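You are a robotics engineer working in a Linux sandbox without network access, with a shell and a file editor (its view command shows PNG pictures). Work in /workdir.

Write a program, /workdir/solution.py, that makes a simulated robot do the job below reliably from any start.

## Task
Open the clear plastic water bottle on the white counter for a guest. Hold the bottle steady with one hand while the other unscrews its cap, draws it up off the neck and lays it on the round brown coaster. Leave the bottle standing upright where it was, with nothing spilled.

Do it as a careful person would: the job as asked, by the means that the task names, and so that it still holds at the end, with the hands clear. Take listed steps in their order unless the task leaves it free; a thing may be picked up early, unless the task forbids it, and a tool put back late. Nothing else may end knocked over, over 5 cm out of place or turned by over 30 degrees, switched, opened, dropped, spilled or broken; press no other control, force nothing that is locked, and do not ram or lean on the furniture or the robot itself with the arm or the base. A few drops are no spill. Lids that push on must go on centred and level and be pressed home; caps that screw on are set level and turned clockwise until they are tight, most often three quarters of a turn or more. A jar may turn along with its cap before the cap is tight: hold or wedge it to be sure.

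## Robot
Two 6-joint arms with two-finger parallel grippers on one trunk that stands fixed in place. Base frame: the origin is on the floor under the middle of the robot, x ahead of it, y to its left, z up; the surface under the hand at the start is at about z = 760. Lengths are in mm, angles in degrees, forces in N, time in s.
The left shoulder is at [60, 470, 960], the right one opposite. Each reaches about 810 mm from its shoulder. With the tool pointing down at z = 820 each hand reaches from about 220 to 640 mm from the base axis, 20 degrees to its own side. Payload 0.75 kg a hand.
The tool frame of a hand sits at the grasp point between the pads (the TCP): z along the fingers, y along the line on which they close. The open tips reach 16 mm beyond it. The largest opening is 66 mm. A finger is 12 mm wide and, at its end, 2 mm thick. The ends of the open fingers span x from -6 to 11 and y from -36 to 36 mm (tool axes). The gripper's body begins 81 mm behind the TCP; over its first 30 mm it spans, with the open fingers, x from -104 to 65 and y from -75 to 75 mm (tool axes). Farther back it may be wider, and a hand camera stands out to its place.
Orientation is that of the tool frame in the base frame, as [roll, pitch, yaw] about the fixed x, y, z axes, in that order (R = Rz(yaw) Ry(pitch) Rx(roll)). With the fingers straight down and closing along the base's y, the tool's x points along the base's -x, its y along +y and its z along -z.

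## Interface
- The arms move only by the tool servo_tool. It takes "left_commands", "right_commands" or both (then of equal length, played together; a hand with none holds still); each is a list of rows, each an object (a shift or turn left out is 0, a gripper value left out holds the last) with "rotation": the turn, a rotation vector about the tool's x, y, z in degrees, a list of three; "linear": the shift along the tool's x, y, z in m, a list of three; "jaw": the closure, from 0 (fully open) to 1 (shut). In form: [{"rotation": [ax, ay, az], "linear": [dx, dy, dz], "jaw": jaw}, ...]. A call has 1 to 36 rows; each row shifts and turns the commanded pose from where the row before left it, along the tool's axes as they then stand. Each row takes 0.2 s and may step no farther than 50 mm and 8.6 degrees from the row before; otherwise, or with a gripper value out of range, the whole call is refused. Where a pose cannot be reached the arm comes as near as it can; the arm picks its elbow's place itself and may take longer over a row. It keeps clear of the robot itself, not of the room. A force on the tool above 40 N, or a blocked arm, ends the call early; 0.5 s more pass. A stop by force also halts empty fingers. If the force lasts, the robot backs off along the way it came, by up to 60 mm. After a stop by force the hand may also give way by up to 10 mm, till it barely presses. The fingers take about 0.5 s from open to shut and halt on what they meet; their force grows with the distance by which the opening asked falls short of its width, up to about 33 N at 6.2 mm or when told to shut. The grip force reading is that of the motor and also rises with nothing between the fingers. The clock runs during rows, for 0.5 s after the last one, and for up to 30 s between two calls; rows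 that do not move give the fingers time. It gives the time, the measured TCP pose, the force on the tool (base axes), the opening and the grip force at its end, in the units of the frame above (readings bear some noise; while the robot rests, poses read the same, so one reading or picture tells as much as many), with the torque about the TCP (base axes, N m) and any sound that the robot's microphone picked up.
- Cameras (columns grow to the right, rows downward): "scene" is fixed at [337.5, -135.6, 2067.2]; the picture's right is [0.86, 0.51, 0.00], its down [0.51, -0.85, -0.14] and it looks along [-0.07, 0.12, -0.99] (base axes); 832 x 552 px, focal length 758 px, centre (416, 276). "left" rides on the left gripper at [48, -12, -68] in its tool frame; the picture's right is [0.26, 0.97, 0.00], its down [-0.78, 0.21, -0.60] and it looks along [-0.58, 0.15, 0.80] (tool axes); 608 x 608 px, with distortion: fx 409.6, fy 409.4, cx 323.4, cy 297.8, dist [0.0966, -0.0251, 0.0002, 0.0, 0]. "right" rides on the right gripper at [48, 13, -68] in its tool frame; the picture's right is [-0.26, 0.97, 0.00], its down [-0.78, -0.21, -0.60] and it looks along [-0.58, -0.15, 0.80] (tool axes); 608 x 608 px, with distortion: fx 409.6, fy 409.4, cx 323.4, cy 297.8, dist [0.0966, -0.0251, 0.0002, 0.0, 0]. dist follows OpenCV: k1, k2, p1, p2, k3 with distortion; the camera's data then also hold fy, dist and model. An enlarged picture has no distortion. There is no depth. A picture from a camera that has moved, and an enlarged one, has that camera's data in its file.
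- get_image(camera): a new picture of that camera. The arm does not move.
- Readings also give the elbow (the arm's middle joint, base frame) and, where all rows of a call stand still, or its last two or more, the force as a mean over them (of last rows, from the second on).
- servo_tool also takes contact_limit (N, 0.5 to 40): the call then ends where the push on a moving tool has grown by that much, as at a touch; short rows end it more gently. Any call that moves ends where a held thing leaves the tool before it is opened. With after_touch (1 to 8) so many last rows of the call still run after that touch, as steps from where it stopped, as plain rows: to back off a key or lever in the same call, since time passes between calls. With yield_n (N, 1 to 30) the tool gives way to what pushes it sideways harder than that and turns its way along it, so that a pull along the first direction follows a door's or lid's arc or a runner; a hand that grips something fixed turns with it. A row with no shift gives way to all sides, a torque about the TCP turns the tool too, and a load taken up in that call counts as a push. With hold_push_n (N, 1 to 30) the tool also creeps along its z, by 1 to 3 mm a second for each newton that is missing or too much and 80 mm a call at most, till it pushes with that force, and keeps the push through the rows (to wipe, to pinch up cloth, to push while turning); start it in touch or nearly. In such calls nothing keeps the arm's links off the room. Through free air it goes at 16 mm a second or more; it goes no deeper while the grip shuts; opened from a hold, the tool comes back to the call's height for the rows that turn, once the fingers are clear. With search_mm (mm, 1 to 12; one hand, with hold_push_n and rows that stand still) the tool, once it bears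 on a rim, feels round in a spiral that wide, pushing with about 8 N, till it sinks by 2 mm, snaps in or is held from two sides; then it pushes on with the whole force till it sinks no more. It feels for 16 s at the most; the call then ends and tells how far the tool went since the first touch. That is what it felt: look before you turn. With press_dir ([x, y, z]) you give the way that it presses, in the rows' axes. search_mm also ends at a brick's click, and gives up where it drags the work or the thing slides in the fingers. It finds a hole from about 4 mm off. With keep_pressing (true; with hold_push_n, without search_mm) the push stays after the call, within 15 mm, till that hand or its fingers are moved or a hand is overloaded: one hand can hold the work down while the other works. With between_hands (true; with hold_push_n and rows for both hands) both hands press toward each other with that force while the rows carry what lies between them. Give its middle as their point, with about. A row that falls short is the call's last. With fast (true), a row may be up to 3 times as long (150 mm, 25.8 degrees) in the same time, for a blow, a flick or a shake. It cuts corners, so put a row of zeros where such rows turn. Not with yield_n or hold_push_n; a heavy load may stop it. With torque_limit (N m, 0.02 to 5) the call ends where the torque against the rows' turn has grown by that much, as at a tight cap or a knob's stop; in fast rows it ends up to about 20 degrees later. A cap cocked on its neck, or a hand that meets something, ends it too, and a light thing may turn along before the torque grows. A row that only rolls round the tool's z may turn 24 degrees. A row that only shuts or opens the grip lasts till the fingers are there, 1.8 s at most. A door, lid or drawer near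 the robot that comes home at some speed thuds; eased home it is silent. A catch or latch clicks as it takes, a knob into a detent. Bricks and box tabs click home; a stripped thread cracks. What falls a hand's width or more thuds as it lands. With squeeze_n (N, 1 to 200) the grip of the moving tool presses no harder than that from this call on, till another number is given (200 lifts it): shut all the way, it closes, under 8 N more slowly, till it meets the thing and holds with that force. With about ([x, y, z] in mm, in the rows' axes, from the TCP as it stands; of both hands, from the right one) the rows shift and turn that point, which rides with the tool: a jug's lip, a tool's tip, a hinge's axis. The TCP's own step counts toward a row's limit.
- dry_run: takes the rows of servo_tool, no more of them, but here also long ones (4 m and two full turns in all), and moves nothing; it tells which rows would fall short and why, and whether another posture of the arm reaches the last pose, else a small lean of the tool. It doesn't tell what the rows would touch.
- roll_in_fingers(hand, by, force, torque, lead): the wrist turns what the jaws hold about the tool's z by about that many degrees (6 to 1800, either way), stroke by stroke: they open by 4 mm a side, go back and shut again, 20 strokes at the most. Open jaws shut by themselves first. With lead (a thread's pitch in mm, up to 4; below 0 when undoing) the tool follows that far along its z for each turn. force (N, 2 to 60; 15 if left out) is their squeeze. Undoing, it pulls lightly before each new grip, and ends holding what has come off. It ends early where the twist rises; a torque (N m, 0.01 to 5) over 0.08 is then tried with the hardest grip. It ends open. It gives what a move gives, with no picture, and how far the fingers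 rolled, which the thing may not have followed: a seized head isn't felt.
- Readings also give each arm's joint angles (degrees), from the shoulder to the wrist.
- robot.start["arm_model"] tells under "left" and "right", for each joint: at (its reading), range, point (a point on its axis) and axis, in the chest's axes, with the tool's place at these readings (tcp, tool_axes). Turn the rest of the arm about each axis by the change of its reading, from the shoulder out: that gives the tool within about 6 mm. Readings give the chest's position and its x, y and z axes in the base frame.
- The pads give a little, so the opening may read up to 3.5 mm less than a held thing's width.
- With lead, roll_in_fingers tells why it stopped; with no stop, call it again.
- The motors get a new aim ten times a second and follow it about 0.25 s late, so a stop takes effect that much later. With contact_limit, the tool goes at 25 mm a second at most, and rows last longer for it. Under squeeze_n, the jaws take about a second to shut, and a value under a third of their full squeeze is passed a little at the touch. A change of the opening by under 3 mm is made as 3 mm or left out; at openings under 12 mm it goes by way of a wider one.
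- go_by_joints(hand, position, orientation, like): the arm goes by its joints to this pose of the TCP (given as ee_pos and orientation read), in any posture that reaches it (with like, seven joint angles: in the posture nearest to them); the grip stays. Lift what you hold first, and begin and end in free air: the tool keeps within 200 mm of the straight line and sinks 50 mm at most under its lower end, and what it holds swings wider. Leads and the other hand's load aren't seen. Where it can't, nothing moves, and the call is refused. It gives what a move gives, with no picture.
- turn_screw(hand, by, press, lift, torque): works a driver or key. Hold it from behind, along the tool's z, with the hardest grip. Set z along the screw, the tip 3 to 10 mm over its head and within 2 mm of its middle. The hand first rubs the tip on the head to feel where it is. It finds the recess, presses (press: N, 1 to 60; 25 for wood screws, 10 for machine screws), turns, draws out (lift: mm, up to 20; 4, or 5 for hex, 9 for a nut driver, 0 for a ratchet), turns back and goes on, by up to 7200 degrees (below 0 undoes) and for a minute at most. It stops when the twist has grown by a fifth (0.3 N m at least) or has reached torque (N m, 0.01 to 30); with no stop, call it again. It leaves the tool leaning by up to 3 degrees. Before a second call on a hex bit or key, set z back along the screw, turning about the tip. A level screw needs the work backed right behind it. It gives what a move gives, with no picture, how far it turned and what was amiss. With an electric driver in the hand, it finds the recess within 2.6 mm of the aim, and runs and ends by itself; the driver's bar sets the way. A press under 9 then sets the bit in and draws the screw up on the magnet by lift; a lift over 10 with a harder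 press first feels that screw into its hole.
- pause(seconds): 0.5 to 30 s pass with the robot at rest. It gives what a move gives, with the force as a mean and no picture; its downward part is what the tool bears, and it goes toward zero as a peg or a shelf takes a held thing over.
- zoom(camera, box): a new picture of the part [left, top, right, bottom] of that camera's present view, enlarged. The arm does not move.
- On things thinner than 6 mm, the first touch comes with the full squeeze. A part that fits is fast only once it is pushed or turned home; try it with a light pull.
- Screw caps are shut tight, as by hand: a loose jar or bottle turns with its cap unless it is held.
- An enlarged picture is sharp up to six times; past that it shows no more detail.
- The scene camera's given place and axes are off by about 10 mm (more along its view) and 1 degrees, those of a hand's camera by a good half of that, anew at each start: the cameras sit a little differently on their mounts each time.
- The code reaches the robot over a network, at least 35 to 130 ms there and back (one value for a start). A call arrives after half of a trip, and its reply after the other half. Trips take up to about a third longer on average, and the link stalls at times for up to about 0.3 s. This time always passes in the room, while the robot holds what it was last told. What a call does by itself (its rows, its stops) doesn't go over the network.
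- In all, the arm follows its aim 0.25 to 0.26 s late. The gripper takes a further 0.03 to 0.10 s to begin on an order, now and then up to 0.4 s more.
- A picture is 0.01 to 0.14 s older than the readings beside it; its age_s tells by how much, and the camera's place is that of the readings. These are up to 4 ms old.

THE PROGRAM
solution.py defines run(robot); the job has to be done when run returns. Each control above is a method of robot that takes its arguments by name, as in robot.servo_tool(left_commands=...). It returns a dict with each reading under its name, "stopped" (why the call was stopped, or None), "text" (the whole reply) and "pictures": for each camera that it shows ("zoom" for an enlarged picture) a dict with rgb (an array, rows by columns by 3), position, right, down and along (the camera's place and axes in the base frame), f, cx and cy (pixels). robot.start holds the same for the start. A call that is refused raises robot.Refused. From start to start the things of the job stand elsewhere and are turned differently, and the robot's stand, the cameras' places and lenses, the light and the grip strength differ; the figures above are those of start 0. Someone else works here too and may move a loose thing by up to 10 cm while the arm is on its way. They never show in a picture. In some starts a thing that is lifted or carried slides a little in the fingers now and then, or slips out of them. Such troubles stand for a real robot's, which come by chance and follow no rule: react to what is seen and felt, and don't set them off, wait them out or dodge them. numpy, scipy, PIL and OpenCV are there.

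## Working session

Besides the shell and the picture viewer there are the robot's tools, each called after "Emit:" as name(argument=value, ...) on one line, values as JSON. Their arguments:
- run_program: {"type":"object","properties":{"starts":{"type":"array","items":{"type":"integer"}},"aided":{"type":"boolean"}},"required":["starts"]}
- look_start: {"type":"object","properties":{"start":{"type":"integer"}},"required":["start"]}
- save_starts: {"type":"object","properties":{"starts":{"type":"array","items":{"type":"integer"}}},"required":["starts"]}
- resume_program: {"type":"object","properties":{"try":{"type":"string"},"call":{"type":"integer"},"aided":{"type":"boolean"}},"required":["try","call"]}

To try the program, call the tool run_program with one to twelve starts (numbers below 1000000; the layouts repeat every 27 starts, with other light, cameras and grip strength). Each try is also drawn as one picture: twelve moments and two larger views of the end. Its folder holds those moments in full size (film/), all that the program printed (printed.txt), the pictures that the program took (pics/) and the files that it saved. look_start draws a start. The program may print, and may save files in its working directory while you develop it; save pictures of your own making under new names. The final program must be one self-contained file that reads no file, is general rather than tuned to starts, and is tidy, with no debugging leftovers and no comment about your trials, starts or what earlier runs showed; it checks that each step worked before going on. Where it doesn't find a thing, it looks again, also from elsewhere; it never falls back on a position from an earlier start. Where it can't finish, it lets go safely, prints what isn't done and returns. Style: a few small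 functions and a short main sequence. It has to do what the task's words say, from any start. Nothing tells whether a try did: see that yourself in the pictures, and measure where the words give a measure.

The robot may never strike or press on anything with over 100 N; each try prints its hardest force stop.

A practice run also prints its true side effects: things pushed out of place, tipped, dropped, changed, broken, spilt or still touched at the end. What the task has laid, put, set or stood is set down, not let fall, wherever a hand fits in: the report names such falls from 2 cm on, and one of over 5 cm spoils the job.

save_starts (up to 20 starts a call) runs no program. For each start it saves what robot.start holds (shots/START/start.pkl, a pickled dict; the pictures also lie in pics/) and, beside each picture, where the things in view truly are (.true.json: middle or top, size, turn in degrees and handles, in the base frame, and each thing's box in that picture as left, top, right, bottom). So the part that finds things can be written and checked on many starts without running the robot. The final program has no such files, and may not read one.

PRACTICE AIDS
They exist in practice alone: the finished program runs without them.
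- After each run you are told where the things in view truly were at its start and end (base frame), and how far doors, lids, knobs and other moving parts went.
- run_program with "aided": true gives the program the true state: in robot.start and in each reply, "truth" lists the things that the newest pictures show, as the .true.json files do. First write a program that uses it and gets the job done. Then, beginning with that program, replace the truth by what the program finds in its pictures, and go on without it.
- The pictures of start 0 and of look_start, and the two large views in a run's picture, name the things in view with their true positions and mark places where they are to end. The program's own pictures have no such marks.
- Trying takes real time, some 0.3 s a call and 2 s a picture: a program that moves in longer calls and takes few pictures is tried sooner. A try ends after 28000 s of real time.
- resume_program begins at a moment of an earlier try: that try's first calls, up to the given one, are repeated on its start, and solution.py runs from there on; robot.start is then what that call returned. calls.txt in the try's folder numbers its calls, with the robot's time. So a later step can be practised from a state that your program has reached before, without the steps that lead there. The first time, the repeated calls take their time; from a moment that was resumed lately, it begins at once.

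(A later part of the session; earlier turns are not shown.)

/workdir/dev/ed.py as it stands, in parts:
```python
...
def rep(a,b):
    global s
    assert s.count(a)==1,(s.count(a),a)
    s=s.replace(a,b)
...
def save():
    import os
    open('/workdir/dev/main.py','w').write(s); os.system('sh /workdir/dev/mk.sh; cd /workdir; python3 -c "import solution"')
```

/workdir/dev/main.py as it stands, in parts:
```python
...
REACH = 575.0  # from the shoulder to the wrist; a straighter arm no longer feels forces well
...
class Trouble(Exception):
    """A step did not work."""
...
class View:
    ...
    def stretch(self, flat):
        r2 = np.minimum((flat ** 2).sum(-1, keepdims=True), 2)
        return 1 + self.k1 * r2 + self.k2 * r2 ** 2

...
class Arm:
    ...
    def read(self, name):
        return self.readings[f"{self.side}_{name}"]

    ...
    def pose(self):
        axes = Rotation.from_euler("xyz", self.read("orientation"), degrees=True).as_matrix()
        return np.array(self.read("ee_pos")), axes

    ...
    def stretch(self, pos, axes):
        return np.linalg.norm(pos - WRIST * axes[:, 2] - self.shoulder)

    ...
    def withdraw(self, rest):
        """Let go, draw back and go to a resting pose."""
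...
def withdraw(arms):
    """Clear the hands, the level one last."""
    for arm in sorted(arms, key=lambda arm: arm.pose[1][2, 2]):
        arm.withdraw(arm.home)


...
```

```bash
cd /workdir; cat -n dev/main.py | sed -n 1,380p
```

```text
     1	"""Open the water bottle: one hand steadies it while the other unscrews the cap and lays it on the coaster.
     2	
     3	Lengths are in mm and angles in degrees, in the base frame. The arms are soft and their readings are off, so each
     4	grasp is aimed with the hand's own camera, whose place is first measured against the fingertips that it shows.
     5	"""
     6	import warnings
     7	from contextlib import suppress
     8	from itertools import product
     9	
    10	import cv2
    11	import numpy as np
    12	from scipy.ndimage import map_coordinates
    13	from scipy.optimize import least_squares
    14	from scipy.spatial.transform import Rotation
    15	
    16	AHEAD, UP = np.array([1.0, 0.0, 0.0]), np.array([0.0, 0.0, 1.0])
    17	LEVEL = np.zeros(3)
    18	COUNTER_Z = 760.0
    19	COASTER_Z, COASTER_RADIUS = COUNTER_Z + 6, 50.0
    20	CAP_HEIGHT = 13.0
    21	BOTTLE_TOP_Z, LOOSE_TOP_Z = COUNTER_Z + 216, COUNTER_Z + 16
    22	CARRY_Z, CLEAR_Z = BOTTLE_TOP_Z + 65, BOTTLE_TOP_Z + 115
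    23	WORK_AREA = np.array([[180.0, -480.0], [780.0, 480.0]])
    24	# Outlines as (radius, height from the cap's top); the ring stays on the neck.
    25	CAP = [(13.3, 0.0), (15.0, -0.9), (15.6, -2.5), (15.8, -CAP_HEIGHT)]
    26	RING = [(15.9, -15.0), (15.9, -19.3)]
    27	HOLD_DEPTH = 51.0  # the bottle's body is too wide for the jaws, so it is held by its shoulder
    28	GRIP_DEPTH = 12.0  # how far the fingertips reach down the cap's side
    29	LEAD = 3.5  # how far the cap rises from the ring in a turn, leaving room for a deeper grip
    30	LEAST_TURN = 245.0  # the thread is longer than this, and a pull on it would only lift the bottle
    31	TIP, WRIST = 16.0, 200.0  # from the TCP
    32	REACH = 575.0  # from the shoulder to the wrist; a straighter arm no longer feels forces well
    33	TRAIL = 12.0  # about how far a moving hand stays behind its aim
    34	HAND = np.array(list(product(np.linspace(-104, 65, 5), np.linspace(-75, 75, 7), np.linspace(-81, -320, 7))))
    35	EASY_REACH = np.array([420.0, 200.0])  # the middle of where the left hand can work on the counter
    36	LOOKOUTS = [(280, 330, -40), (440, 280, -100), (230, 130, 0)]  # x, y and azimuth for the left hand
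    37	ANGLES = np.radians(np.arange(0, 360, 7.5))
    38	COMPASS = np.column_stack([np.cos(ANGLES), np.sin(ANGLES)])
    39	
    40	
    41	class Trouble(Exception):
    42	    """A step did not work."""
    43	
    44	
    45	# ---- Geometry ----
    46	
    47	def heading(azimuth):
    48	    return np.array([np.cos(np.radians(azimuth)), np.sin(np.radians(azimuth)), 0.0])
    49	
    50	
    51	def azimuth_of(vector):
    52	    return np.degrees(np.arctan2(vector[1], vector[0]))
    53	
    54	
    55	def turn(degrees):
    56	    return Rotation.from_rotvec(degrees, degrees=True).as_matrix()
    57	
    58	
    59	def apart(one, other):
    60	    return np.linalg.norm((one - other)[..., :2], axis=-1)
    61	
    62	
    63	def at_height(point, z):
    64	    return np.array([point[0], point[1], z])
    65	
    66	
    67	def tool_axes(azimuth, lean):
    68	    """Fingers that lean from straight down toward the azimuth and close along a level line."""
    69	    z = heading(azimuth) * np.sin(np.radians(lean)) - UP * np.cos(np.radians(lean))
    70	    y = heading(azimuth + 90)
    71	    return np.column_stack([np.cross(y, z), y, z])
    72	
    73	
    74	def grip_pose(top, tilt, azimuth, lean, back=0.0):
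    75	    """The pose with the fingertips on the sides of a cap, or that far back with the cap in the camera's view."""
    76	    axes = tool_axes(azimuth, lean)
    77	    tips = -GRIP_DEPTH * UP + 5 * np.sin(np.radians(lean)) * (heading(azimuth) + UP)
    78	    offset = tips + axes @ [max(back - 30, 0) / 4, 0, -TIP - back]
    79	    return top + turn(tilt) @ offset, turn(tilt) @ axes
    80	
    81	
    82	# ---- Pictures ----
    83	
    84	class View:
    85	    """A picture with its camera's place and axes."""
    86	
    87	    def __init__(self, picture, place=None, axes=None):
    88	        self.picture, self.rgb = picture, picture["rgb"]
    89	        self.place = np.array(picture["position"]) if place is None else place
    90	        self.axes = np.column_stack([picture[k] for k in ("right", "down", "along")]) if axes is None else axes
    91	        self.focal = np.array([picture["f"], picture.get("fy", picture["f"])])
    92	        self.centre = np.array([picture["cx"], picture["cy"]])
    93	        self.k1, self.k2 = picture.get("dist", (0, 0))[:2]
    94	
    95	    def stretch(self, flat):
    96	        r2 = np.minimum((flat ** 2).sum(-1, keepdims=True), 2)
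    97	        return 1 + self.k1 * r2 + self.k2 * r2 ** 2
    98	
    99	    def pixels(self, points):
   100	        local = (points - self.place) @ self.axes
   101	        flat = local[..., :2] / np.maximum(local[..., 2:], 1)
   102	        return flat * self.stretch(flat) * self.focal + self.centre
   103	
   104	    def rays(self, pixels):
   105	        flat = seen = (pixels - self.centre) / self.focal
   106	        for _ in range(6):
   107	            flat = seen / self.stretch(flat)
   108	        ways = flat @ self.axes.T[:2] + self.axes[:, 2]
   109	        return ways / np.linalg.norm(ways, axis=-1, keepdims=True)
   110	
   111	    def slide(self, point, z):
   112	        """The point at height z on the line of sight to this one."""
   113	        return at_height(self.place + (point - self.place) * (z - self.place[2]) / (point[2] - self.place[2]), z)
   114	
   115	    def colours(self, blur):
   116	        """Red, green and blue with the camera's colour cast taken out."""
   117	        rgb = cv2.GaussianBlur(self.rgb.astype(np.float32), (0, 0), blur)
   118	        some = rgb[::4, ::4].reshape(-1, 3)
   119	        grey = some[(some.min(1) > 0.7 * some.max(1)) & (some.max(1) > 50) & (some.max(1) < 250)]
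   120	        if len(grey) > 100:
   121	            rgb /= np.median(grey / grey.mean(1, keepdims=True), 0)
   122	        return rgb.transpose(2, 0, 1)
   123	
   124	
   125	def sample(image, pixels):
   126	    return map_coordinates(image, [pixels[..., 1], pixels[..., 0]], order=1, mode="nearest")
   127	
   128	
   129	def finger_outline():
   130	    """Points on the edges of the open fingertips and the edges' directions, in tool axes."""
   131	    near, far = np.array([5.1, 33.45, 16.35]), np.array([-5.1, 33.1, 15.8])
   132	    back, tip = np.linspace(2, 30, 10), np.linspace(0.25, 0.85, 5)
   133	    edges = [(near, np.array([0.2, 0.43, -1]), back, -1), (near, far - near, tip, 1),
   134	             (far, np.array([-0.343, 0.09, -1]), back, 1)]
   135	    points, ways = [], []
   136	    for side in (-1, 1):
   137	        for start, way, steps, sense in edges:
   138	            points += [(start + way * t) * [1, side, 1] for t in steps]
   139	            ways += [way * [1, side, 1] * sense * side / np.linalg.norm(way)] * len(steps)
   140	    return np.array(points), np.array(ways)
   141	
   142	
   143	def fit_fingers(view):
   144	    """The shift and turn that bring the fingertips' outline onto their picture; the view is in tool axes."""
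   145	    grey = np.log(cv2.GaussianBlur(view.rgb.mean(2).astype(np.float32), (0, 0), 1) + 15)
   146	    points, ways = finger_outline()
   147	    along = view.pixels(points + ways) - view.pixels(points)
   148	    out = along[:, ::-1] * [-1, 1] / np.linalg.norm(along, axis=1, keepdims=True)
   149	    shifts = np.stack(np.meshgrid(*[np.arange(-19.5, 20, 1.5)] * 3), -1).reshape(-1, 1, 3)
   150	    tried = view.pixels(points + shifts)
   151	    contrast = np.clip(sample(grey, tried + 6 * out) - sample(grey, tried - 6 * out), -0.4, 0.4)
   152	    error = np.append(shifts[contrast.mean(1).argmax(), 0], LEVEL)
   153	
   154	    def drawn(e):
   155	        return view.pixels(points @ turn(e[3:]).T + e[:3])
   156	
   157	    for span in (9, 4):
   158	        line = drawn(error)[:, None] + np.arange(-span, span, 0.25)[:, None] * out[:, None]
   159	        step = np.exp(sample(grey, line + out[:, None])) - np.exp(sample(grey, line - out[:, None]))
   160	        edge, sharp = line[np.arange(len(line)), step.argmax(1)], step.max(1) > 5
   161	        error = least_squares(lambda e: np.append(((drawn(e) - edge) * out).sum(1) * sharp, 2 * e[3:]),
   162	                              error, loss="cauchy").x
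   163	    return error[:3], turn(error[3:])
   164	
   165	
   166	def blue_patches(view, near):
   167	    """The pixels of each blue patch that is wholly in view, joined over gaps like that between cap and ring."""
   168	    r, g, b = view.colours(0.8)
   169	    blue = (b - r > 0.22 * (b + 30)) & (b - g > 0.14 * (b + 30))
   170	    _, labels, stats, _ = cv2.connectedComponentsWithStats(blue.astype(np.uint8))
   171	    blue &= (stats[:, cv2.CC_STAT_AREA] > 25)[labels]
   172	    bridge = int(7 * view.focal[0] / np.linalg.norm(near - view.place)) | 1
   173	    count, labels = cv2.connectedComponents(cv2.dilate(blue.astype(np.uint8), np.ones((bridge, bridge))))
   174	    patches = [np.argwhere((labels == i) & blue)[:, ::-1] for i in range(1, count)]
   175	    whole = [p for p in patches if len(p) > 40 and p.min() > 0 and (p.max(0) + 1 < blue.shape[::-1]).all()]
   176	    return sorted(whole, key=len, reverse=True)[:5]
   177	
   178	
   179	def shows_blue(view, point):
   180	    """Whether something blue is within 25 mm of the line of sight to the point."""
   181	    return any(np.linalg.norm(np.cross(view.rays(patch), point - view.place), axis=1).min() < 25
   182	               for patch in blue_patches(view, point))
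   183	
   184	
   185	def trim(view, patch):
   186	    """A patch without the greener blue of what may stand behind the cap."""
   187	    r, g, b = view.colours(1.2)[:, patch[:, 1], patch[:, 0]]
   188	    hue = (g - r) / np.maximum(b - r, 1)
   189	    kept = np.zeros(view.rgb.shape[:2], np.uint8)
   190	    kept[patch[:, 1], patch[:, 0]] = hue < np.median(hue) + 0.06
   191	    _, labels, stats, _ = cv2.connectedComponentsWithStats(cv2.morphologyEx(kept, cv2.MORPH_OPEN, None))
   192	    rest = np.argwhere((labels > 0) & (stats[:, cv2.CC_STAT_AREA] > len(patch) / 20)[labels])[:, ::-1]
   193	    return rest if len(rest) > 40 else patch
   194	
   195	
   196	def lathe(outline):
   197	    return np.vstack([np.column_stack([r * COMPASS, np.full(len(COMPASS), z)]) for r, z in outline])
   198	
   199	
   200	def fit_cap(view, patch, tilt, ringed):
   201	    """Fit the cap's silhouette to a patch; gives its top's middle, its tilt and the misfit as part of its width."""
   202	    hull = cv2.convexHull(patch.astype(np.int32))[:, 0].astype(float)
   203	    extent = (hull @ COMPASS.T).max(0)
   204	    width = (extent[:24] + extent[24:]).max()
   205	    cap, ring = lathe(CAP), lathe(RING) if ringed else np.zeros((0, 3))
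   206	    ray = view.rays(hull.mean(0))
   207	    guess = view.place + ray * view.focal[0] * 35 / width
   208	    down = view.pixels(guess - UP) - view.pixels(guess)
   209	    counts = (ray[2] < 0.05) | (COMPASS @ down < 0.15 * np.linalg.norm(down))  # from below, the bottle veils the ring
   210	
   211	    def misfit(x):
   212	        body = np.vstack([cap, ring - UP * x[5]]) @ turn([x[3], x[4], 0]).T + x[:3]
   213	        return np.r_[((view.pixels(body) @ COMPASS.T).max(0) - extent) * counts, (x[3:5] - tilt[:2]) / 2, x[5] / 3]
   214	
   215	    x, bounds = np.r_[guess + 8 * UP, tilt[:2], 0], ([-np.inf] * 5 + [-1.5], np.inf)
   216	    for loss in ("linear", "soft_l1"):
   217	        x = least_squares(misfit, x, bounds=bounds, loss=loss, f_scale=0.7).x
   218	    return x[:3], np.append(x[3:5], 0), np.abs(misfit(x)[:-3]).sum() / counts.sum() / width
   219	
   220	
   221	def find_cap(view):
   222	    """The cap's top, on the bottle or lying loose, or None."""
   223	    found = []
   224	    for patch in blue_patches(view, at_height(WORK_AREA.mean(0), BOTTLE_TOP_Z)):
   225	        solid = len(patch) > 0.7 * cv2.contourArea(cv2.convexHull(patch.astype(np.int32)))
   226	        for z in (BOTTLE_TOP_Z, LOOSE_TOP_Z) if solid else ():
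   227	            top, _, misfit = fit_cap(view, patch, LEVEL, z == BOTTLE_TOP_Z)
   228	            place = view.slide(top, z)
   229	            inside = (WORK_AREA[0] < place[:2]).all() and (place[:2] < WORK_AREA[1]).all()
   230	            if inside and misfit < 0.022 and abs(top[2] - z) < 90:
   231	                found.append((misfit, place))
   232	    return min(found, key=lambda f: f[0])[1] if found else None
   233	
   234	
   235	def fit_rim(view, pixels, guess):
   236	    """Fit the coaster's circle to edge pixels; gives its middle and the part of the rim that they bear out."""
   237	    def on_plane(x):
   238	        axes = turn([x[3], x[4], 0])
   239	        eye, ways = (view.place - x[:3]) @ axes, rays @ axes
   240	        return (eye - ways * eye[2] / np.minimum(ways[:, 2:], -0.01))[:, :2]
   241	
   242	    def misfit(x):
   243	        prior = np.append((x[2] - COASTER_Z) / 15, x[3:] / 4) * np.sqrt(len(rays) / 100)
   244	        nearness = (view.place[2] - COASTER_Z) / (view.place[2] - x[2])
   245	        return np.append((np.linalg.norm(on_plane(x), axis=1) - COASTER_RADIUS) * nearness, prior)
   246	
   247	    x = start = np.append(guess, [0, 0])
   248	    rays, leeway = view.rays(pixels), np.array([60, 60, 45, 12, 12])
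   249	    rays = rays[np.linalg.norm(on_plane(x), axis=1) < COASTER_RADIUS + 30]
   250	    for scale in (5, 1.5):
   251	        x = least_squares(misfit, x, bounds=(start - leeway, start + leeway), loss="cauchy", f_scale=scale).x
   252	    rim = on_plane(x)[np.abs(misfit(x)[:-3]) < 2.5]
   253	    return x[:3], len(np.unique(np.arctan2(*rim.T) // np.radians(10))) / 36
   254	
   255	
   256	def find_coaster(view, least_match=1.35):
   257	    """The middle of the cork disc on the plain counter, or None. A whole disc matches by 1.7."""
   258	    r, g, b = view.colours(1.4)
   259	    cork = (r > 50) & (b < 0.76 * r) & (b > 0.36 * r) & (g < 0.9 * r) & (g > 0.66 * r)
   260	    plain = (r > 75) & (b > 0.82 * r) & (b < 1.25 * r)
   261	    grid = np.stack(np.meshgrid(*[np.arange(*span, 4) for span in WORK_AREA.T], COASTER_Z), -1)[:, :, 0]
   262	    plan = cv2.remap(cork.astype(np.float32) - plain, view.pixels(grid).astype(np.float32), None, cv2.INTER_LINEAR)
   263	    beyond = 4 * np.hypot(*np.mgrid[-17:18, -17:18]) - COASTER_RADIUS
   264	    disc, surround = beyond < -4, (beyond > 4) & (beyond < 18)
   265	    match = cv2.filter2D(plan, -1, disc / disc.sum() - 0.7 * surround / surround.sum(), borderType=cv2.BORDER_CONSTANT)
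   266	    if match.max() < least_match:
   267	        return None
   268	    edge = cork & (cv2.erode(cork.astype(np.uint8), None) == 0) & (cv2.dilate(plain.astype(np.uint8), np.ones((7, 7))) > 0)
   269	    middle, rim_seen = fit_rim(view, np.argwhere(edge)[:, ::-1], grid.reshape(-1, 3)[match.argmax()])
   270	    if rim_seen < 0.35:
   271	        return None
   272	    return middle if view.place[2] < CARRY_Z else view.slide(middle, COASTER_Z)  # from afar its size tells too little
   273	
   274	
   275	# ---- An arm ----
   276	
   277	class Arm:
   278	    """One arm with its camera. Its aim is the commanded pose, which the soft arm trails."""
   279	
   280	    def __init__(self, robot, side, readings):
   281	        self.robot, self.side, self.readings = robot, side, readings
   282	        self.sign = 1 if side == "left" else -1
   283	        self.shoulder = np.add(readings["arm_model"][side]["point"][1], readings["chest position"])
   284	        self.aim = self.rest = self.home = pos, axes = self.pose
   285	        self.lookouts = [(np.array([x, y * self.sign, CLEAR_Z]), tool_axes(a * self.sign, 0)) for x, y, a in LOOKOUTS]
   286	        self.home_joints = self.read("joint angles")
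   287	        self.tilt = LEVEL  # how far from upright things seem to this arm
   288	        self.turned = 0  # how far it has turned the cap
   289	        self.steadies = False  # whether what it grips is the bottle
   290	        view = View(readings["pictures"][side])
   291	        view = View(view.picture, axes.T @ (view.place - pos), axes.T @ view.axes)
   292	        shift, twist = fit_fingers(view)
   293	        self.eye = twist.T @ (view.place - shift), twist.T @ view.axes
   294	
   295	    def read(self, name):
   296	        return self.readings[f"{self.side}_{name}"]
   297	
   298	    @property
   299	    def pose(self):
   300	        axes = Rotation.from_euler("xyz", self.read("orientation"), degrees=True).as_matrix()
   301	        return np.array(self.read("ee_pos")), axes
   302	
   303	    def look(self):
   304	        picture = self.robot.get_image(camera=self.side)["pictures"][self.side]
   305	        pos, axes = self.pose
   306	        return View(picture, pos + axes @ self.eye[0], axes @ self.eye[1])
   307	
   308	    def bearing(self, point):
   309	        return azimuth_of(point - self.shoulder)
   310	
   311	    def stretch(self, pos, axes):
   312	        return np.linalg.norm(pos - WRIST * axes[:, 2] - self.shoulder)
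   313	
   314	    def rows(self, aims, step, spin):
   315	        rows = []
   316	        for (pos, axes), (goal, facing) in zip([self.aim] + aims, aims):
   317	            twist = Rotation.from_matrix(axes.T @ facing).as_rotvec(degrees=True)
   318	            count = int(max(np.linalg.norm(goal - pos) / step, np.linalg.norm(twist) / spin)) + 1
   319	            for i in range(count):
   320	                shift = (axes @ turn(twist * i / count)).T @ (goal - pos) / count
   321	                rows.append({"linear": (shift / 1000).tolist(), "rotation": (twist / count).tolist()})
   322	        return rows
   323	
   324	    def can_follow(self, aims):
   325	        return "fall short" not in self.robot.dry_run(**{f"{self.side}_commands": self.rows(aims, 80, 30)})["text"]
   326	
   327	    def play(self, rows, **options):
   328	        """A stop or a row out of reach ends the rows, and leaves the aim about where the hand is."""
   329	        for first in range(0, len(rows), 36):
   330	            self.readings.update(self.robot.servo_tool(**{f"{self.side}_commands": rows[first:first + 36]}, **options))
   331	            if self.readings["stopped"] or "out of reach" in self.readings["text"]:
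   332	                self.aim = self.pose
   333	                break
   334	        if self.readings["stopped"]:
   335	            raise Trouble(f"the {self.side} arm was stopped ({self.readings['stopped']})")
   336	
   337	    def follow(self, aims, step=25, spin=6):
   338	        rows, self.aim = self.rows(aims, step, spin), aims[-1]
   339	        self.play(rows)
   340	
   341	    def aim_for(self, pos, axes):
   342	        """The aim that gives this pose if the arm trails as it does now."""
   343	        now, facing = self.pose
   344	        return self.aim[0] + pos - now, axes @ facing.T @ self.aim[1]
   345	
   346	    def move(self, *poses):
   347	        self.follow([self.aim_for(*pose) for pose in poses])
   348	
   349	    def come_in(self, pos, axes):
   350	        """Go to a pose with a run-up along the fingers, so that the joints' friction always acts alike."""
   351	        pos, axes = self.aim_for(pos, axes)
   352	        self.follow([(pos - 25 * axes[:, 2], axes), (pos, axes)], step=10)
   353	
   354	    def back_off(self, back, up=0):
   355	        """Rise, then draw back along the fingers."""
   356	        pos, axes = self.aim
   357	        self.follow([(pos + up * UP, axes), (pos + up * UP - back * axes[:, 2], axes)], step=15)
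   358	
   359	    def raised(self, z):
   360	        pos, axes = self.pose
   361	        return at_height(pos, max(pos[2], z)), axes
   362	
   363	    def creep(self, way, seconds):
   364	        """Push lightly along a direction; gives how far the hand went."""
   365	        before, (pos, axes) = self.pose[0], self.aim
   366	        self.play([{}] * int(5 * seconds), hold_push_n=2, press_dir=(self.pose[1].T @ way).tolist())
   367	        self.aim = pos + ((self.pose[0] - pos) @ way + TRAIL) * way, axes
   368	        return (self.pose[0] - before) @ way
   369	
   370	    def lower(self):
   371	        """Sink till what the hand holds bears on something."""
   372	        seconds = 2.4
   373	        while self.creep(-UP, seconds) > 2:
   374	            seconds = 1
   375	            if self.pose[0][2] < COUNTER_Z - 10:
   376	                raise Trouble("nothing bears the cap")
   377	
   378	    def jaws(self, closure):
   379	        self.play([{"jaw": closure}, {}])
   380	
```

```bash
cd /workdir; cat -n dev/main.py | sed -n 380,760p
```

```text
   380	
   381	    def swing_to(self, pos, axes, like):
   382	        with warnings.catch_warnings():
   383	            warnings.simplefilter("ignore")  # a level hand is at gimbal lock, which does no harm
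   384	            angles = Rotation.from_matrix(axes).as_euler("xyz", degrees=True).tolist()
   385	        self.readings.update(self.robot.go_by_joints(hand=self.side, position=pos.tolist(), orientation=angles, like=like))
   386	        self.aim = pos, axes
   387	
   388	    def holds_cap(self):
   389	        return not self.steadies and 26 < self.read("opening") < 36
   390	
   391	    def withdraw(self, rest):
   392	        """Let go, draw back and go to a resting pose."""
   393	        if self.aim is self.rest:
   394	            return
   395	        if self.holds_cap():
   396	            self.lower()
   397	        ring = self.pose[0] + (HOLD_DEPTH + RING[0][1]) * UP
   398	        self.jaws(0)
   399	        if self.pose[0][2] < CARRY_Z:
   400	            self.back_off(70, up=35)
   401	        if self.steadies and not shows_blue(self.look(), ring):
   402	            print("Not done: the bottle is not seen standing where it was held.")
   403	        self.tilt, self.steadies = LEVEL, False
   404	        self.move(self.raised(CLEAR_Z))
   405	        with suppress(self.robot.Refused):  # with its way barred the hand is still clear
   406	            self.swing_to(*rest, self.home_joints)
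   407	        self.rest = self.aim
   408	
   409	
   410	# ---- Looking for things ----
   411	
   412	def scene_view(robot):
   413	    return View(robot.get_image(camera="scene")["pictures"]["scene"])
   414	
   415	
   416	def close_ups(robot, scene):
   417	    """An enlarged view of each blue patch that the scene camera shows."""
   418	    size = np.array(scene.rgb.shape[1::-1])
   419	    for patch in blue_patches(scene, at_height(WORK_AREA.mean(0), BOTTLE_TOP_Z)):
   420	        corner = np.clip(patch.mean(0) - size / 10, 0, size * 0.8)
   421	        box = np.append(corner, corner + size / 5).astype(int).tolist()
   422	        yield View(robot.zoom(camera="scene", box=box)["pictures"]["zoom"])
   423	
   424	
   425	def sightings(robot, arms):
   426	    """(cap, coaster) as each camera shows them, first from here and then with the hands at their lookouts."""
   427	    for poses in [(), *zip(*(arm.lookouts for arm in arms))]:
   428	        for arm, pose in zip(arms, poses):
   429	            arm.move(pose)
   430	        scene = scene_view(robot)
   431	        yield next((cap for cap in map(find_cap, close_ups(robot, scene)) if cap is not None), None), find_coaster(scene)
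   432	        for arm in arms:
   433	            view = arm.look()
   434	            yield find_cap(view), find_coaster(view)
   435	
   436	
   437	def survey(robot, arms):
   438	    """The cap's top and the coaster's middle; for a loose cap from one camera if any shows both."""
   439	    cap = coaster = None
   440	    for seen_cap, seen_coaster in sightings(robot, arms):
   441	        if seen_cap is not None and seen_coaster is not None:
   442	            return seen_cap, seen_coaster
   443	        cap = seen_cap if cap is None else cap
   444	        coaster = seen_coaster if coaster is None else coaster
   445	        if cap is not None and coaster is not None and cap[2] == BOTTLE_TOP_Z:
   446	            break
   447	    if cap is None or coaster is None:
   448	        raise Trouble(f"no camera shows the {'cap' if cap is None else 'coaster'}")
   449	    return cap, coaster
   450	
   451	
   452	def sight_cap(arm, near, slack):
   453	    """The cap's top as this hand's camera shows it, no farther than slack from where it is expected, or None."""
   454	    view, ringed = arm.look(), near[2] > (BOTTLE_TOP_Z + COUNTER_Z) / 2
   455	    for patch in blue_patches(view, near):
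   456	        fits = [fit_cap(view, pixels, arm.tilt, ringed) for pixels in (patch, trim(view, patch))]
   457	        top, tilt, misfit = min(fits, key=lambda fit: fit[2])
   458	        if misfit < (0.015 if ringed else 0.025) and np.linalg.norm(top - near) < slack and np.abs(tilt).max() < 14:
   459	            arm.tilt = tilt
   460	            return top
   461	    return None
   462	
   463	
   464	def sight_from(arm, pose, near, slack):
   465	    """Go to a pose and sight the cap; if it doesn't show, look again from beside that pose."""
   466	    pos, axes = pose
   467	    for aside in (0, 6, -6):
   468	        arm.move((pos + aside * axes[:, 1], axes))
   469	        top = sight_cap(arm, near, slack)
   470	        if top is not None:
   471	            return top
   472	    raise Trouble("the cap is not where it was seen before")
   473	
   474	
   475	def close_in(arm, cap, pose_at, tolerance):
   476	    """Come in to pose_at(cap) till the camera shows the hand there, then shut the jaws."""
   477	    for _ in range(7):
   478	        arm.come_in(*pose_at(cap))
   479	        seen, miss = sight_cap(arm, cap, 20), np.inf
   480	        if seen is not None:
   481	            cap = seen
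   482	            pos, axes = pose_at(cap)
   483	            miss = (np.abs(axes.T @ (pos - arm.pose[0])) / tolerance).max()
   484	        if miss < 1:
   485	            break
   486	    if miss > 2.5:
   487	        raise Trouble(f"the {arm.side} hand does not settle at its grip")
   488	    arm.jaws(1)
   489	    return cap
   490	
   491	
   492	# ---- Opening the bottle ----
   493	
   494	def crosses(arm, bottle, coaster):
   495	    return arm.sign * (coaster[1] - bottle[1]) < 0
   496	
   497	
   498	def share_out(arms, cap, coaster):
   499	    """(holder, turner): the hand on the coaster's side turns the cap unless it can't get to the cap or the coaster."""
   500	    def drawbacks(arm):
   501	        barred = not ways(arm, coaster + CAP_HEIGHT * UP, cap, 40)
   502	        return max(apart(cap, arm.shoulder), 750), barred, crosses(arm, cap, coaster)
   503	
   504	    return sorted(arms, key=drawbacks, reverse=True)
   505	
   506	
   507	def plan_swing(turner, cap, holder_azimuth):
   508	    """The least lean that lets the hand swing well round the cap clear of the holder, and the swing's azimuths.
   509	
   510	    More lean reaches farther, but brings the hand in line with the forearm, where the wrist can't follow the swing.
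   511	    """
   512	    cap = at_height(cap, BOTTLE_TOP_Z)
   513	    clear = [a for a in turner.bearing(cap) + np.arange(-40, 41, 5) if abs(a - holder_azimuth) > 75]
   514	    swings = {lean: [a for a in clear if turner.stretch(*grip_pose(cap, LEVEL, a, lean)) < REACH]
   515	              for lean in range(30, 80, 5)}
   516	    lean = max(swings, key=lambda lean: min(len(swings[lean]), 14 if lean <= 40 else 9 if lean <= 55 else 7))
   517	    if len(swings[lean]) < 5:
   518	        raise Trouble("the cap is out of reach")
   519	    return lean, np.linspace(swings[lean][0], swings[lean][-1], 5)
   520	
   521	
   522	def hold_bottle(holder, turner, cap):
   523	    """Take the bottle by its shoulder with a level hand; gives that hand's azimuth and the cap as the turner sees it."""
   524	    azimuth = holder.bearing(cap) - 12 * holder.sign
   525	    level = tool_axes(azimuth, 90)
   526	    holder.swing_to(at_height(cap - 130 * heading(azimuth), CLEAR_Z), level, [abs(azimuth), 0, 0, 135, 0, -55, 0])
   527	    for slack in (170, 30):
   528	        lean, swing = plan_swing(turner, cap, azimuth)
   529	        pos, axes = grip_pose(at_height(cap, BOTTLE_TOP_Z), LEVEL, swing[2], lean, 130)
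   530	        cap = sight_from(turner, (at_height(pos, max(pos[2], CARRY_Z)), axes), cap, slack)
   531	        holder.move((at_height(cap - 100 * heading(azimuth), CLEAR_Z), level))
   532	
   533	    def pose_at(top, back=0):
   534	        axes = turn(holder.tilt) @ level
   535	        return top + HOLD_DEPTH * axes[:, 0] - back * axes[:, 2], axes
   536	
   537	    top = sight_from(holder, (at_height(cap - 90 * heading(azimuth), BOTTLE_TOP_Z - 5), level), cap, 60)
   538	    holder.come_in(*pose_at(top, 45))
   539	    close_in(holder, sight_from(holder, pose_at(top, 40), top, 25), pose_at, [3, 1.5, 4])
   540	    holder.steadies = 36 < holder.read("opening") < 54
   541	    if not holder.steadies:
   542	        raise Trouble("the bottle is not in the hand")
   543	    return azimuth, cap
   544	
   545	
   546	def rehearse(turner, cap, lean, swing):
   547	    """Swing the open hand round above the cap and note the aims that keep it on the cap's axis."""
   548	    def above(azimuth, back=28):
   549	        return grip_pose(cap + (lean - 30) * 0.45 * UP, turner.tilt, azimuth, lean, back)
   550	
   551	    for back in (70, 28):
   552	        cap = sight_from(turner, above(swing[0], back), cap, 35)
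   553	    first = cap, turner.tilt
   554	    aims = [turner.aim_for(*grip_pose(cap, turner.tilt, swing[0], lean))]
   555	    for before, azimuth in zip(swing, swing[1:]):
   556	        old, new = above(before), above(azimuth)
   557	        turner.follow([(turner.aim[0] + new[0] - old[0], new[1] @ old[1].T @ turner.aim[1])])
   558	        seen = sight_cap(turner, cap, 25)
   559	        cap = cap if seen is None else seen
   560	        aims.append(turner.aim_for(*grip_pose(cap, turner.tilt, azimuth, lean)))
   561	    return first, [(pos - aims[0][0], axes @ aims[0][1].T) for pos, axes in aims[1:]]
   562	
   563	
   564	def pull_off(turner, up):
   565	    """Pull lightly: a cap on its thread hardly gives, and a free one is drawn up clear of the neck."""
   566	    risen = 0
   567	    with suppress(Trouble):
   568	        risen = turner.creep(up, 3)
   569	    if 6 < risen < 30:
   570	        turner.creep(up, 1.5 if risen > 18 else 3)
   571	    return risen > 6
   572	
   573	
   574	def unscrew(turner, cap, lean, swing):
   575	    """Turn the cap stroke by stroke till it comes off."""
   576	    (cap, tilt), stroke = rehearse(turner, cap, lean, swing)
   577	    for _ in range(int(800 / (swing[-1] - swing[0]))):
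   578	        turner.tilt = tilt
   579	        turner.move(grip_pose(cap, tilt, swing[0], lean, 30))
   580	        deeper = min(turner.turned, LEAST_TURN) / 360 * LEAD * UP
   581	        cap = close_in(turner, cap, lambda top: grip_pose(top - deeper, tilt, swing[0], lean), 1.8)
   582	        if turner.holds_cap():
   583	            (pos, axes), before = turner.aim, turner.pose[1]
   584	            turner.follow([(pos + shift, twist @ axes) for shift, twist in stroke], spin=4)
   585	            turner.turned += Rotation.from_matrix(turner.pose[1] @ before.T).as_rotvec(degrees=True)[2]
   586	            if turner.turned > LEAST_TURN and pull_off(turner, turn(tilt) @ UP):
   587	                return
   588	        turner.jaws(0)
   589	        turner.back_off(25)
   590	    raise Trouble("the cap does not come off")
   591	
   592	
   593	def open_bottle(holder, turner, cap, coaster):
   594	    """Gives the hand that has the cap, its lean and the bottle's top."""
   595	    azimuth, bottle = hold_bottle(holder, turner, cap)
   596	    lean, swing = plan_swing(turner, bottle, azimuth)
   597	    bottle = sight_from(turner, grip_pose(bottle, turner.tilt, swing[0], lean, 70), bottle, 35)
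   598	    lean, swing = plan_swing(turner, bottle, azimuth)
   599	    unscrew(turner, bottle, lean, swing)
   600	    if crosses(turner, bottle, coaster):
   601	        pos, axes = turner.raised(CARRY_Z)
   602	        turner.move((pos, axes), (pos - 170 * heading(turner.bearing(pos)), axes))
   603	        holder.withdraw(holder.lookouts[0])
   604	    return turner, lean, bottle
   605	
   606	
   607	# ---- Moving the cap ----
   608	
   609	def path_to(arm, top, way):
   610	    """Up over the bottle's height, across, and down to where the camera shows the spot."""
   611	    pos, axes = grip_pose(top, LEVEL, *way, 120)
   612	    return [arm.raised(CARRY_Z), (at_height(pos, CARRY_Z), axes), (pos, axes)]
   613	
   614	
   615	def ways(arm, top, bottle, best_lean):
   616	    """Each (azimuth, lean) with which the hand may reach a cap on the counter clear of the bottle, the best first."""
   617	    strain = {}
   618	    for lean, side in product((min(best_lean, 40), 30, 20, 45), (30, 15, 0, -15, -30, 50, -50, 70, -70)):
   619	        way = arm.bearing(top) + arm.sign * side, lean
   620	        pos, axes = grip_pose(top, LEVEL, *way)
   621	        gap = apart(pos + HAND @ axes.T, bottle).min()
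   622	        strain[way] = max(arm.stretch(pos, axes) - REACH, 10) + 2 * max(55 - gap, 0)
   623	    return sorted((way for way in strain if strain[way] < 45), key=strain.get)
   624	
   625	
   626	def way_down(arm, top, choices):
   627	    """The first of the ways that keeps clear of the robot, with room to spare if there is any, or None."""
   628	    for spare, way in product(([35, 0, 30], [0, 0, 15], [-20, 0, 0]), choices):
   629	        if arm.can_follow([*path_to(arm, top, way), grip_pose(top - spare, LEVEL, *way)]):
   630	            return way
   631	    return None
   632	
   633	
   634	def hover(arm, top, way):
   635	    path = path_to(arm, top, way)
   636	    arm.move(*path[:2])
   637	    arm.move(path[2])
   638	
   639	
   640	def pick_up(arms, cap, coaster, bottle):
   641	    """Take a loose cap off the counter; gives the hand that has it and its lean."""
   642	    def finger_over_coaster(way):
   643	        tips = cap + np.outer([-35, 35], heading(way[0] + 90))
   644	        return max(COASTER_RADIUS + 8 - apart(tips, coaster).min(), 0)
   645	
   646	    for arm, other in sorted([arms, arms[::-1]], key=lambda pair: apart(coaster, pair[0].shoulder)):
   647	        other.move(other.lookouts[0])
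   648	        way = way_down(arm, cap, sorted(ways(arm, cap, bottle, 30), key=finger_over_coaster))
   649	        if way:
   650	            hover(arm, cap, way)
   651	            for back, slack in ((110, 70), (45, 30)):
   652	                cap = sight_from(arm, grip_pose(cap, LEVEL, *way, back), cap, slack)
   653	            close_in(arm, cap, lambda top: grip_pose(top + 2.5 * UP, LEVEL, *way), 2.0)
   654	            if not arm.holds_cap():
   655	                raise Trouble("the loose cap is not in the hand")
   656	            arm.back_off(0, up=50)
   657	            return arm, way[1]
   658	    raise Trouble("the loose cap is out of reach")
   659	
   660	
   661	def set_down(arm, top, way):
   662	    arm.move(grip_pose(at_height(top, max(top[2], LOOSE_TOP_Z) + 25), LEVEL, *way))
   663	    arm.lower()
   664	    arm.jaws(0.35)
   665	    arm.back_off(0, up=45)
   666	
   667	
   668	def lay_cap(arm, lean, coaster, bottle):
   669	    """Lay the cap on the coaster or, failing that, on the counter on the way to the bottle or in front of it."""
   670	    foot = at_height(bottle, LOOSE_TOP_Z)
   671	    spots = [*np.linspace(at_height(coaster, LOOSE_TOP_Z), foot, 10), foot - 90 * heading(arm.bearing(foot))]
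   672	    for _ in range(4):
   673	        top = at_height(coaster, COASTER_Z + CAP_HEIGHT)
   674	        way = way_down(arm, top, ways(arm, top, bottle, lean))
   675	        if way is None:
   676	            break
   677	        hover(arm, top, way)
   678	        seen = find_coaster(arm.look(), 0.9)
   679	        if seen is None:
   680	            seen = find_coaster(scene_view(arm.robot))
   681	        elif apart(seen, coaster) < 60:
   682	            inward = heading(azimuth_of(EASY_REACH * [1, arm.sign] - seen[:2]))
   683	            for spot in seen + CAP_HEIGHT * UP + np.outer([0, 12, 24], inward):
   684	                if arm.can_follow([arm.aim_for(*grip_pose(spot - 15 * UP, LEVEL, *way))]):
   685	                    return set_down(arm, spot, way)
   686	        coaster = coaster if seen is None else seen
   687	    for spot in spots:
   688	        way = apart(spot, coaster) > COASTER_RADIUS + 30 and way_down(arm, spot, ways(arm, spot, bottle, lean))
   689	        if way:
   690	            hover(arm, spot, way)
   691	            return set_down(arm, spot, way)
   692	    raise Trouble("there is no way down for the cap")
   693	
   694	
   695	def withdraw(arms):
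   696	    """Clear the hands, the level one last."""
   697	    for arm in sorted(arms, key=lambda arm: arm.pose[1][2, 2]):
   698	        arm.withdraw(arm.home)
   699	
   700	
   701	def run(robot):
   702	    readings = dict(robot.start)
   703	    arms = [Arm(robot, side, readings) for side in ("left", "right")]
   704	    hand, bottle, opened, problem = None, None, False, "it was not seen there"
   705	    for _ in range(9):
   706	        try:
   707	            if hand is None or not hand.holds_cap():
   708	                hand = None
   709	                withdraw(arms)
   710	                cap, coaster = survey(robot, arms)
   711	                opened = bottle is not None and cap[2] != BOTTLE_TOP_Z
   712	                if not opened:
   713	                    bottle = at_height(cap, BOTTLE_TOP_Z)
   714	                    hand, lean, bottle = open_bottle(*share_out(arms, bottle, coaster), bottle, coaster)
   715	                    opened = True
   716	                elif apart(cap, coaster) > COASTER_RADIUS - 14:
   717	                    hand, lean = pick_up(arms, cap, coaster, bottle)
   718	                else:
   719	                    print("The bottle is open and its cap lies on the coaster.")
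   720	                    return
   721	            lay_cap(hand, lean, coaster, bottle)
   722	        except (Trouble, robot.Refused) as trouble:
   723	            problem = trouble
   724	    with suppress(Trouble, robot.Refused):
   725	        withdraw(arms)
   726	    print(f"Not done: the cap is not {'on the coaster' if opened else 'off the bottle'}, as {problem}.")
```

```bash
cd /workdir; cp dev/main.py dev/main_v3.py; cat dev/ed.py; cat dev/mk.sh; cat dev/lg.sh; cat dev/spy.py | head -80; cat dev/tail.py; cat /tmp/t.py
```

```text
s=open('/workdir/dev/main.py').read()
def rep(a,b):
    global s
    assert s.count(a)==1,(s.count(a),a)
    s=s.replace(a,b)
def between(a,b,new):
    global s
    i=s.index(a); j=s.index(b,i) if b else len(s)
    s=s[:i]+new+s[j:]
def save():
    import os
    open('/workdir/dev/main.py','w').write(s); os.system('sh /workdir/dev/mk.sh; cd /workdir; python3 -c "import solution"')
cd /workdir; cat dev/main.py dev/spy.py dev/tail.py > solution.py
grep -v ' get_i' /workdir/runs/$1/log.txt | sed -e 's/  */ /g' -e 's/\[ /[/g' -e 's/servo //' -e 's/Tz=[^ ]* //' | cut -c1-${2:-130}


class Spy:
    def __init__(self, robot):
        self._r, self._f, self._n, self._pics = robot, open("log.txt", "w"), 0, []
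        self.start, self.Refused = robot.start, robot.Refused
        np.set_printoptions(precision=1, suppress=True, linewidth=200)

    def note(self, *a):
        print("   #", *a, file=self._f, flush=True)

    def __getattr__(self, name):
        def call(**kw):
            self._n += 1
            try:
                r = getattr(self._r, name)(**kw)
            except self.Refused as e:
                self.note("REFUSED", name, e)
                raise
            s = f"{self._n} {name[:5]} "
            for k, v in kw.items():
                s += f"{k[0]}x{len(v)}{' jaw=%.2f' % v[0]['jaw'] if 'jaw' in v[0] else ''} " if k.endswith("commands") else f"{v} " if k in ("camera", "hand") else "" if isinstance(v, list) else f"{k}={v} "
            for h in ("left", "right"):
                if (h + "_commands" in kw or kw.get("hand") == h) and h + "_ee_pos" in r:
                    s += f"t={r['time']:.0f} p={np.array(r[h + '_ee_pos'])} F={np.round(r[h + '_wrist_force']).astype(int)} Tz={r[h + '_torque'][2]} j={np.round(r[h + '_joint angles'][4:6]).astype(int)} o={r[h + '_opening']} g={r[h + '_finger_force']} "
                elif h + "_ee_pos" in r and name == "servo_tool":
                    s += f"({h[0]} z{r[h + '_ee_pos'][2]} w{r[h + '_opening']}) "
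            for t in r.get("truth", []):
                if t["name"] in ("lid", "water bottle"):
                    s += f"| {t['name'][0]} {np.array(t['centre']).astype(int)} y{t['yaw']:.0f} t{t['tilt']} "
            if r.get("stopped"):
                s += f" STOP {r['stopped']}"
            extra = [l for l in r.get("text", "").split("\n") if l and not l.startswith(("head pan", "time", "left_", "right_", "chest", "taken", "left joints", "right joints"))]
            print(s, *extra, file=self._f, flush=True)
            return r
        return call


_run = run


def run(robot):
    spy = Spy(robot)
    def short(v):
        if isinstance(v, (tuple, list)): return '(' + ', '.join(short(x) for x in v) + ')'
        if isinstance(v, Arm): return v.side
        if isinstance(v, float): return f'{v:.3g}'
        return str(v)
    def wrap(name, show=lambda a, r: short(r)):
        f = globals()[name]
        def g(*a, **k):
            r = f(*a, **k); spy.note(name, show(a, r)); return r
        globals()[name] = g
    for n in ('fit_cap', 'find_cap', 'fit_rim', 'find_coaster', 'survey', 'share_out', 'plan_swing', 'way_down'): wrap(n)
    init = Trouble.__init__
    def tinit(self, m): spy.note('TROUBLE', m); print(f'[{spy._n}] trouble:', m); Exception.__init__(self, m)
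    Trouble.__init__ = tinit
    if 'inject' in globals(): inject(spy)
    _run(spy)
exec(open('/workdir/dev/main.py').read())
import pickle,json,glob
for s in range(27):
    st=pickle.load(open(f'/workdir/shots/{s}/start.pkl','rb')); T={}
    for j in glob.glob(f'/workdir/shots/{s}/pics/*.true.json'):
        d=json.load(open(j)); d=d if isinstance(d,list) else d.get('things',d)
        for t in d: T[t['name']]=np.array(t.get('centre',[0,0,0]))
    arms=[Arm(None,k,st) for k in('left','right')]
    cap=at_height(T['water bottle'],976); co=at_height(T['coaster'],766)
    rng=np.random.default_rng(0); L=0
    for _ in range(30):
        e=np.append(rng.normal(0,15,2),0); L+=share_out(arms,cap+e+np.append(rng.normal(0,8,2),0),co+e)[1].side=='left'
    print(s,share_out(arms,cap,co)[1].side,[len(list(ways(a,co+13*UP,cap,40))) for a in arms],L,end=' | ')
```

```bash
cd /workdir; cat > /tmp/p.py <<'EOF'
exec(open('/workdir/dev/ed.py').read())
rep('''        self.steadies = False  # whether what it grips is the bottle
''','''        self.steadies = False  # whether what it grips is the bottle
        self.bumps = []  # the poses at which it was stopped
''')
rep('''        if self.readings["stopped"]:
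            raise Trouble(''','''        if self.readings["stopped"]:
            self.bumps.append(self.pose)
            raise Trouble(''')
rep('''(30, 15, 0, -15, -30, 50, -50, 70, -70)''','''(30, 15, 0, -15, -30, 50, 70)''')
rep('''        strain[way] = max(arm.stretch(pos, axes) - REACH, 10) + 2 * max(55 - gap, 0)
''','''        bumps = sum(np.linalg.norm(pos - at) < 160 and axes[:, 1] @ facing[:, 1] > 0.9 for at, facing in arm.bumps)
        strain[way] = max(arm.stretch(pos, axes) - REACH, 10) + 2 * max(55 - gap, 0) + 20 * bumps
''')
rep('''def withdraw(arms):
    """Clear the hands, the level one last."""
    for arm in sorted(arms, key=lambda arm: arm.pose[1][2, 2]):
        arm.withdraw(arm.home)
''','''def level_last(arms):
    return sorted(arms, key=lambda arm: arm.pose[1][2, 2])
''')
rep('''                withdraw(arms)
                cap, coaster''','''                for arm in level_last(arms):
                    arm.withdraw(arm.home)
                cap, coaster''')
rep('''    with suppress(Trouble, robot.Refused):
        withdraw(arms)
''','''    for arm in level_last(arms):
        with suppress(Trouble, robot.Refused):
            arm.withdraw(arm.home)
''')
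save()
EOF
python3 /tmp/p.py; python3 /tmp/t.py; ls runs | tail -3
```

```text
0 right [2, 28] 0 | 1 right [27, 27] 0 | 2 right [0, 28] 0 | 3 right [0, 28] 0 | 4 right [0, 23] 0 | 5 right [2, 26] 0 | 6 right [2, 20] 0 | 7 right [0, 20] 0 | 8 right [0, 28] 0 | 9 right [0, 28] 0 | 10 right [0, 28] 0 | 11 right [0, 28] 0 | 12 right [14, 27] 0 | 13 right [21, 28] 0 | 14 right [0, 28] 0 | 15 right [1, 28] 0 | 16 right [0, 28] 0 | 17 right [0, 11] 0 | 18 right [13, 28] 0 | 19 right [0, 28] 0 | 20 right [2, 28] 0 | 21 right [12, 28] 0 | 22 right [16, 28] 0 | 23 right [6, 28] 0 | 24 right [0, 28] 0 | 25 right [0, 24] 0 | 26 right [4, 28] 0 | 023_start823
023_start831
024_start14
```

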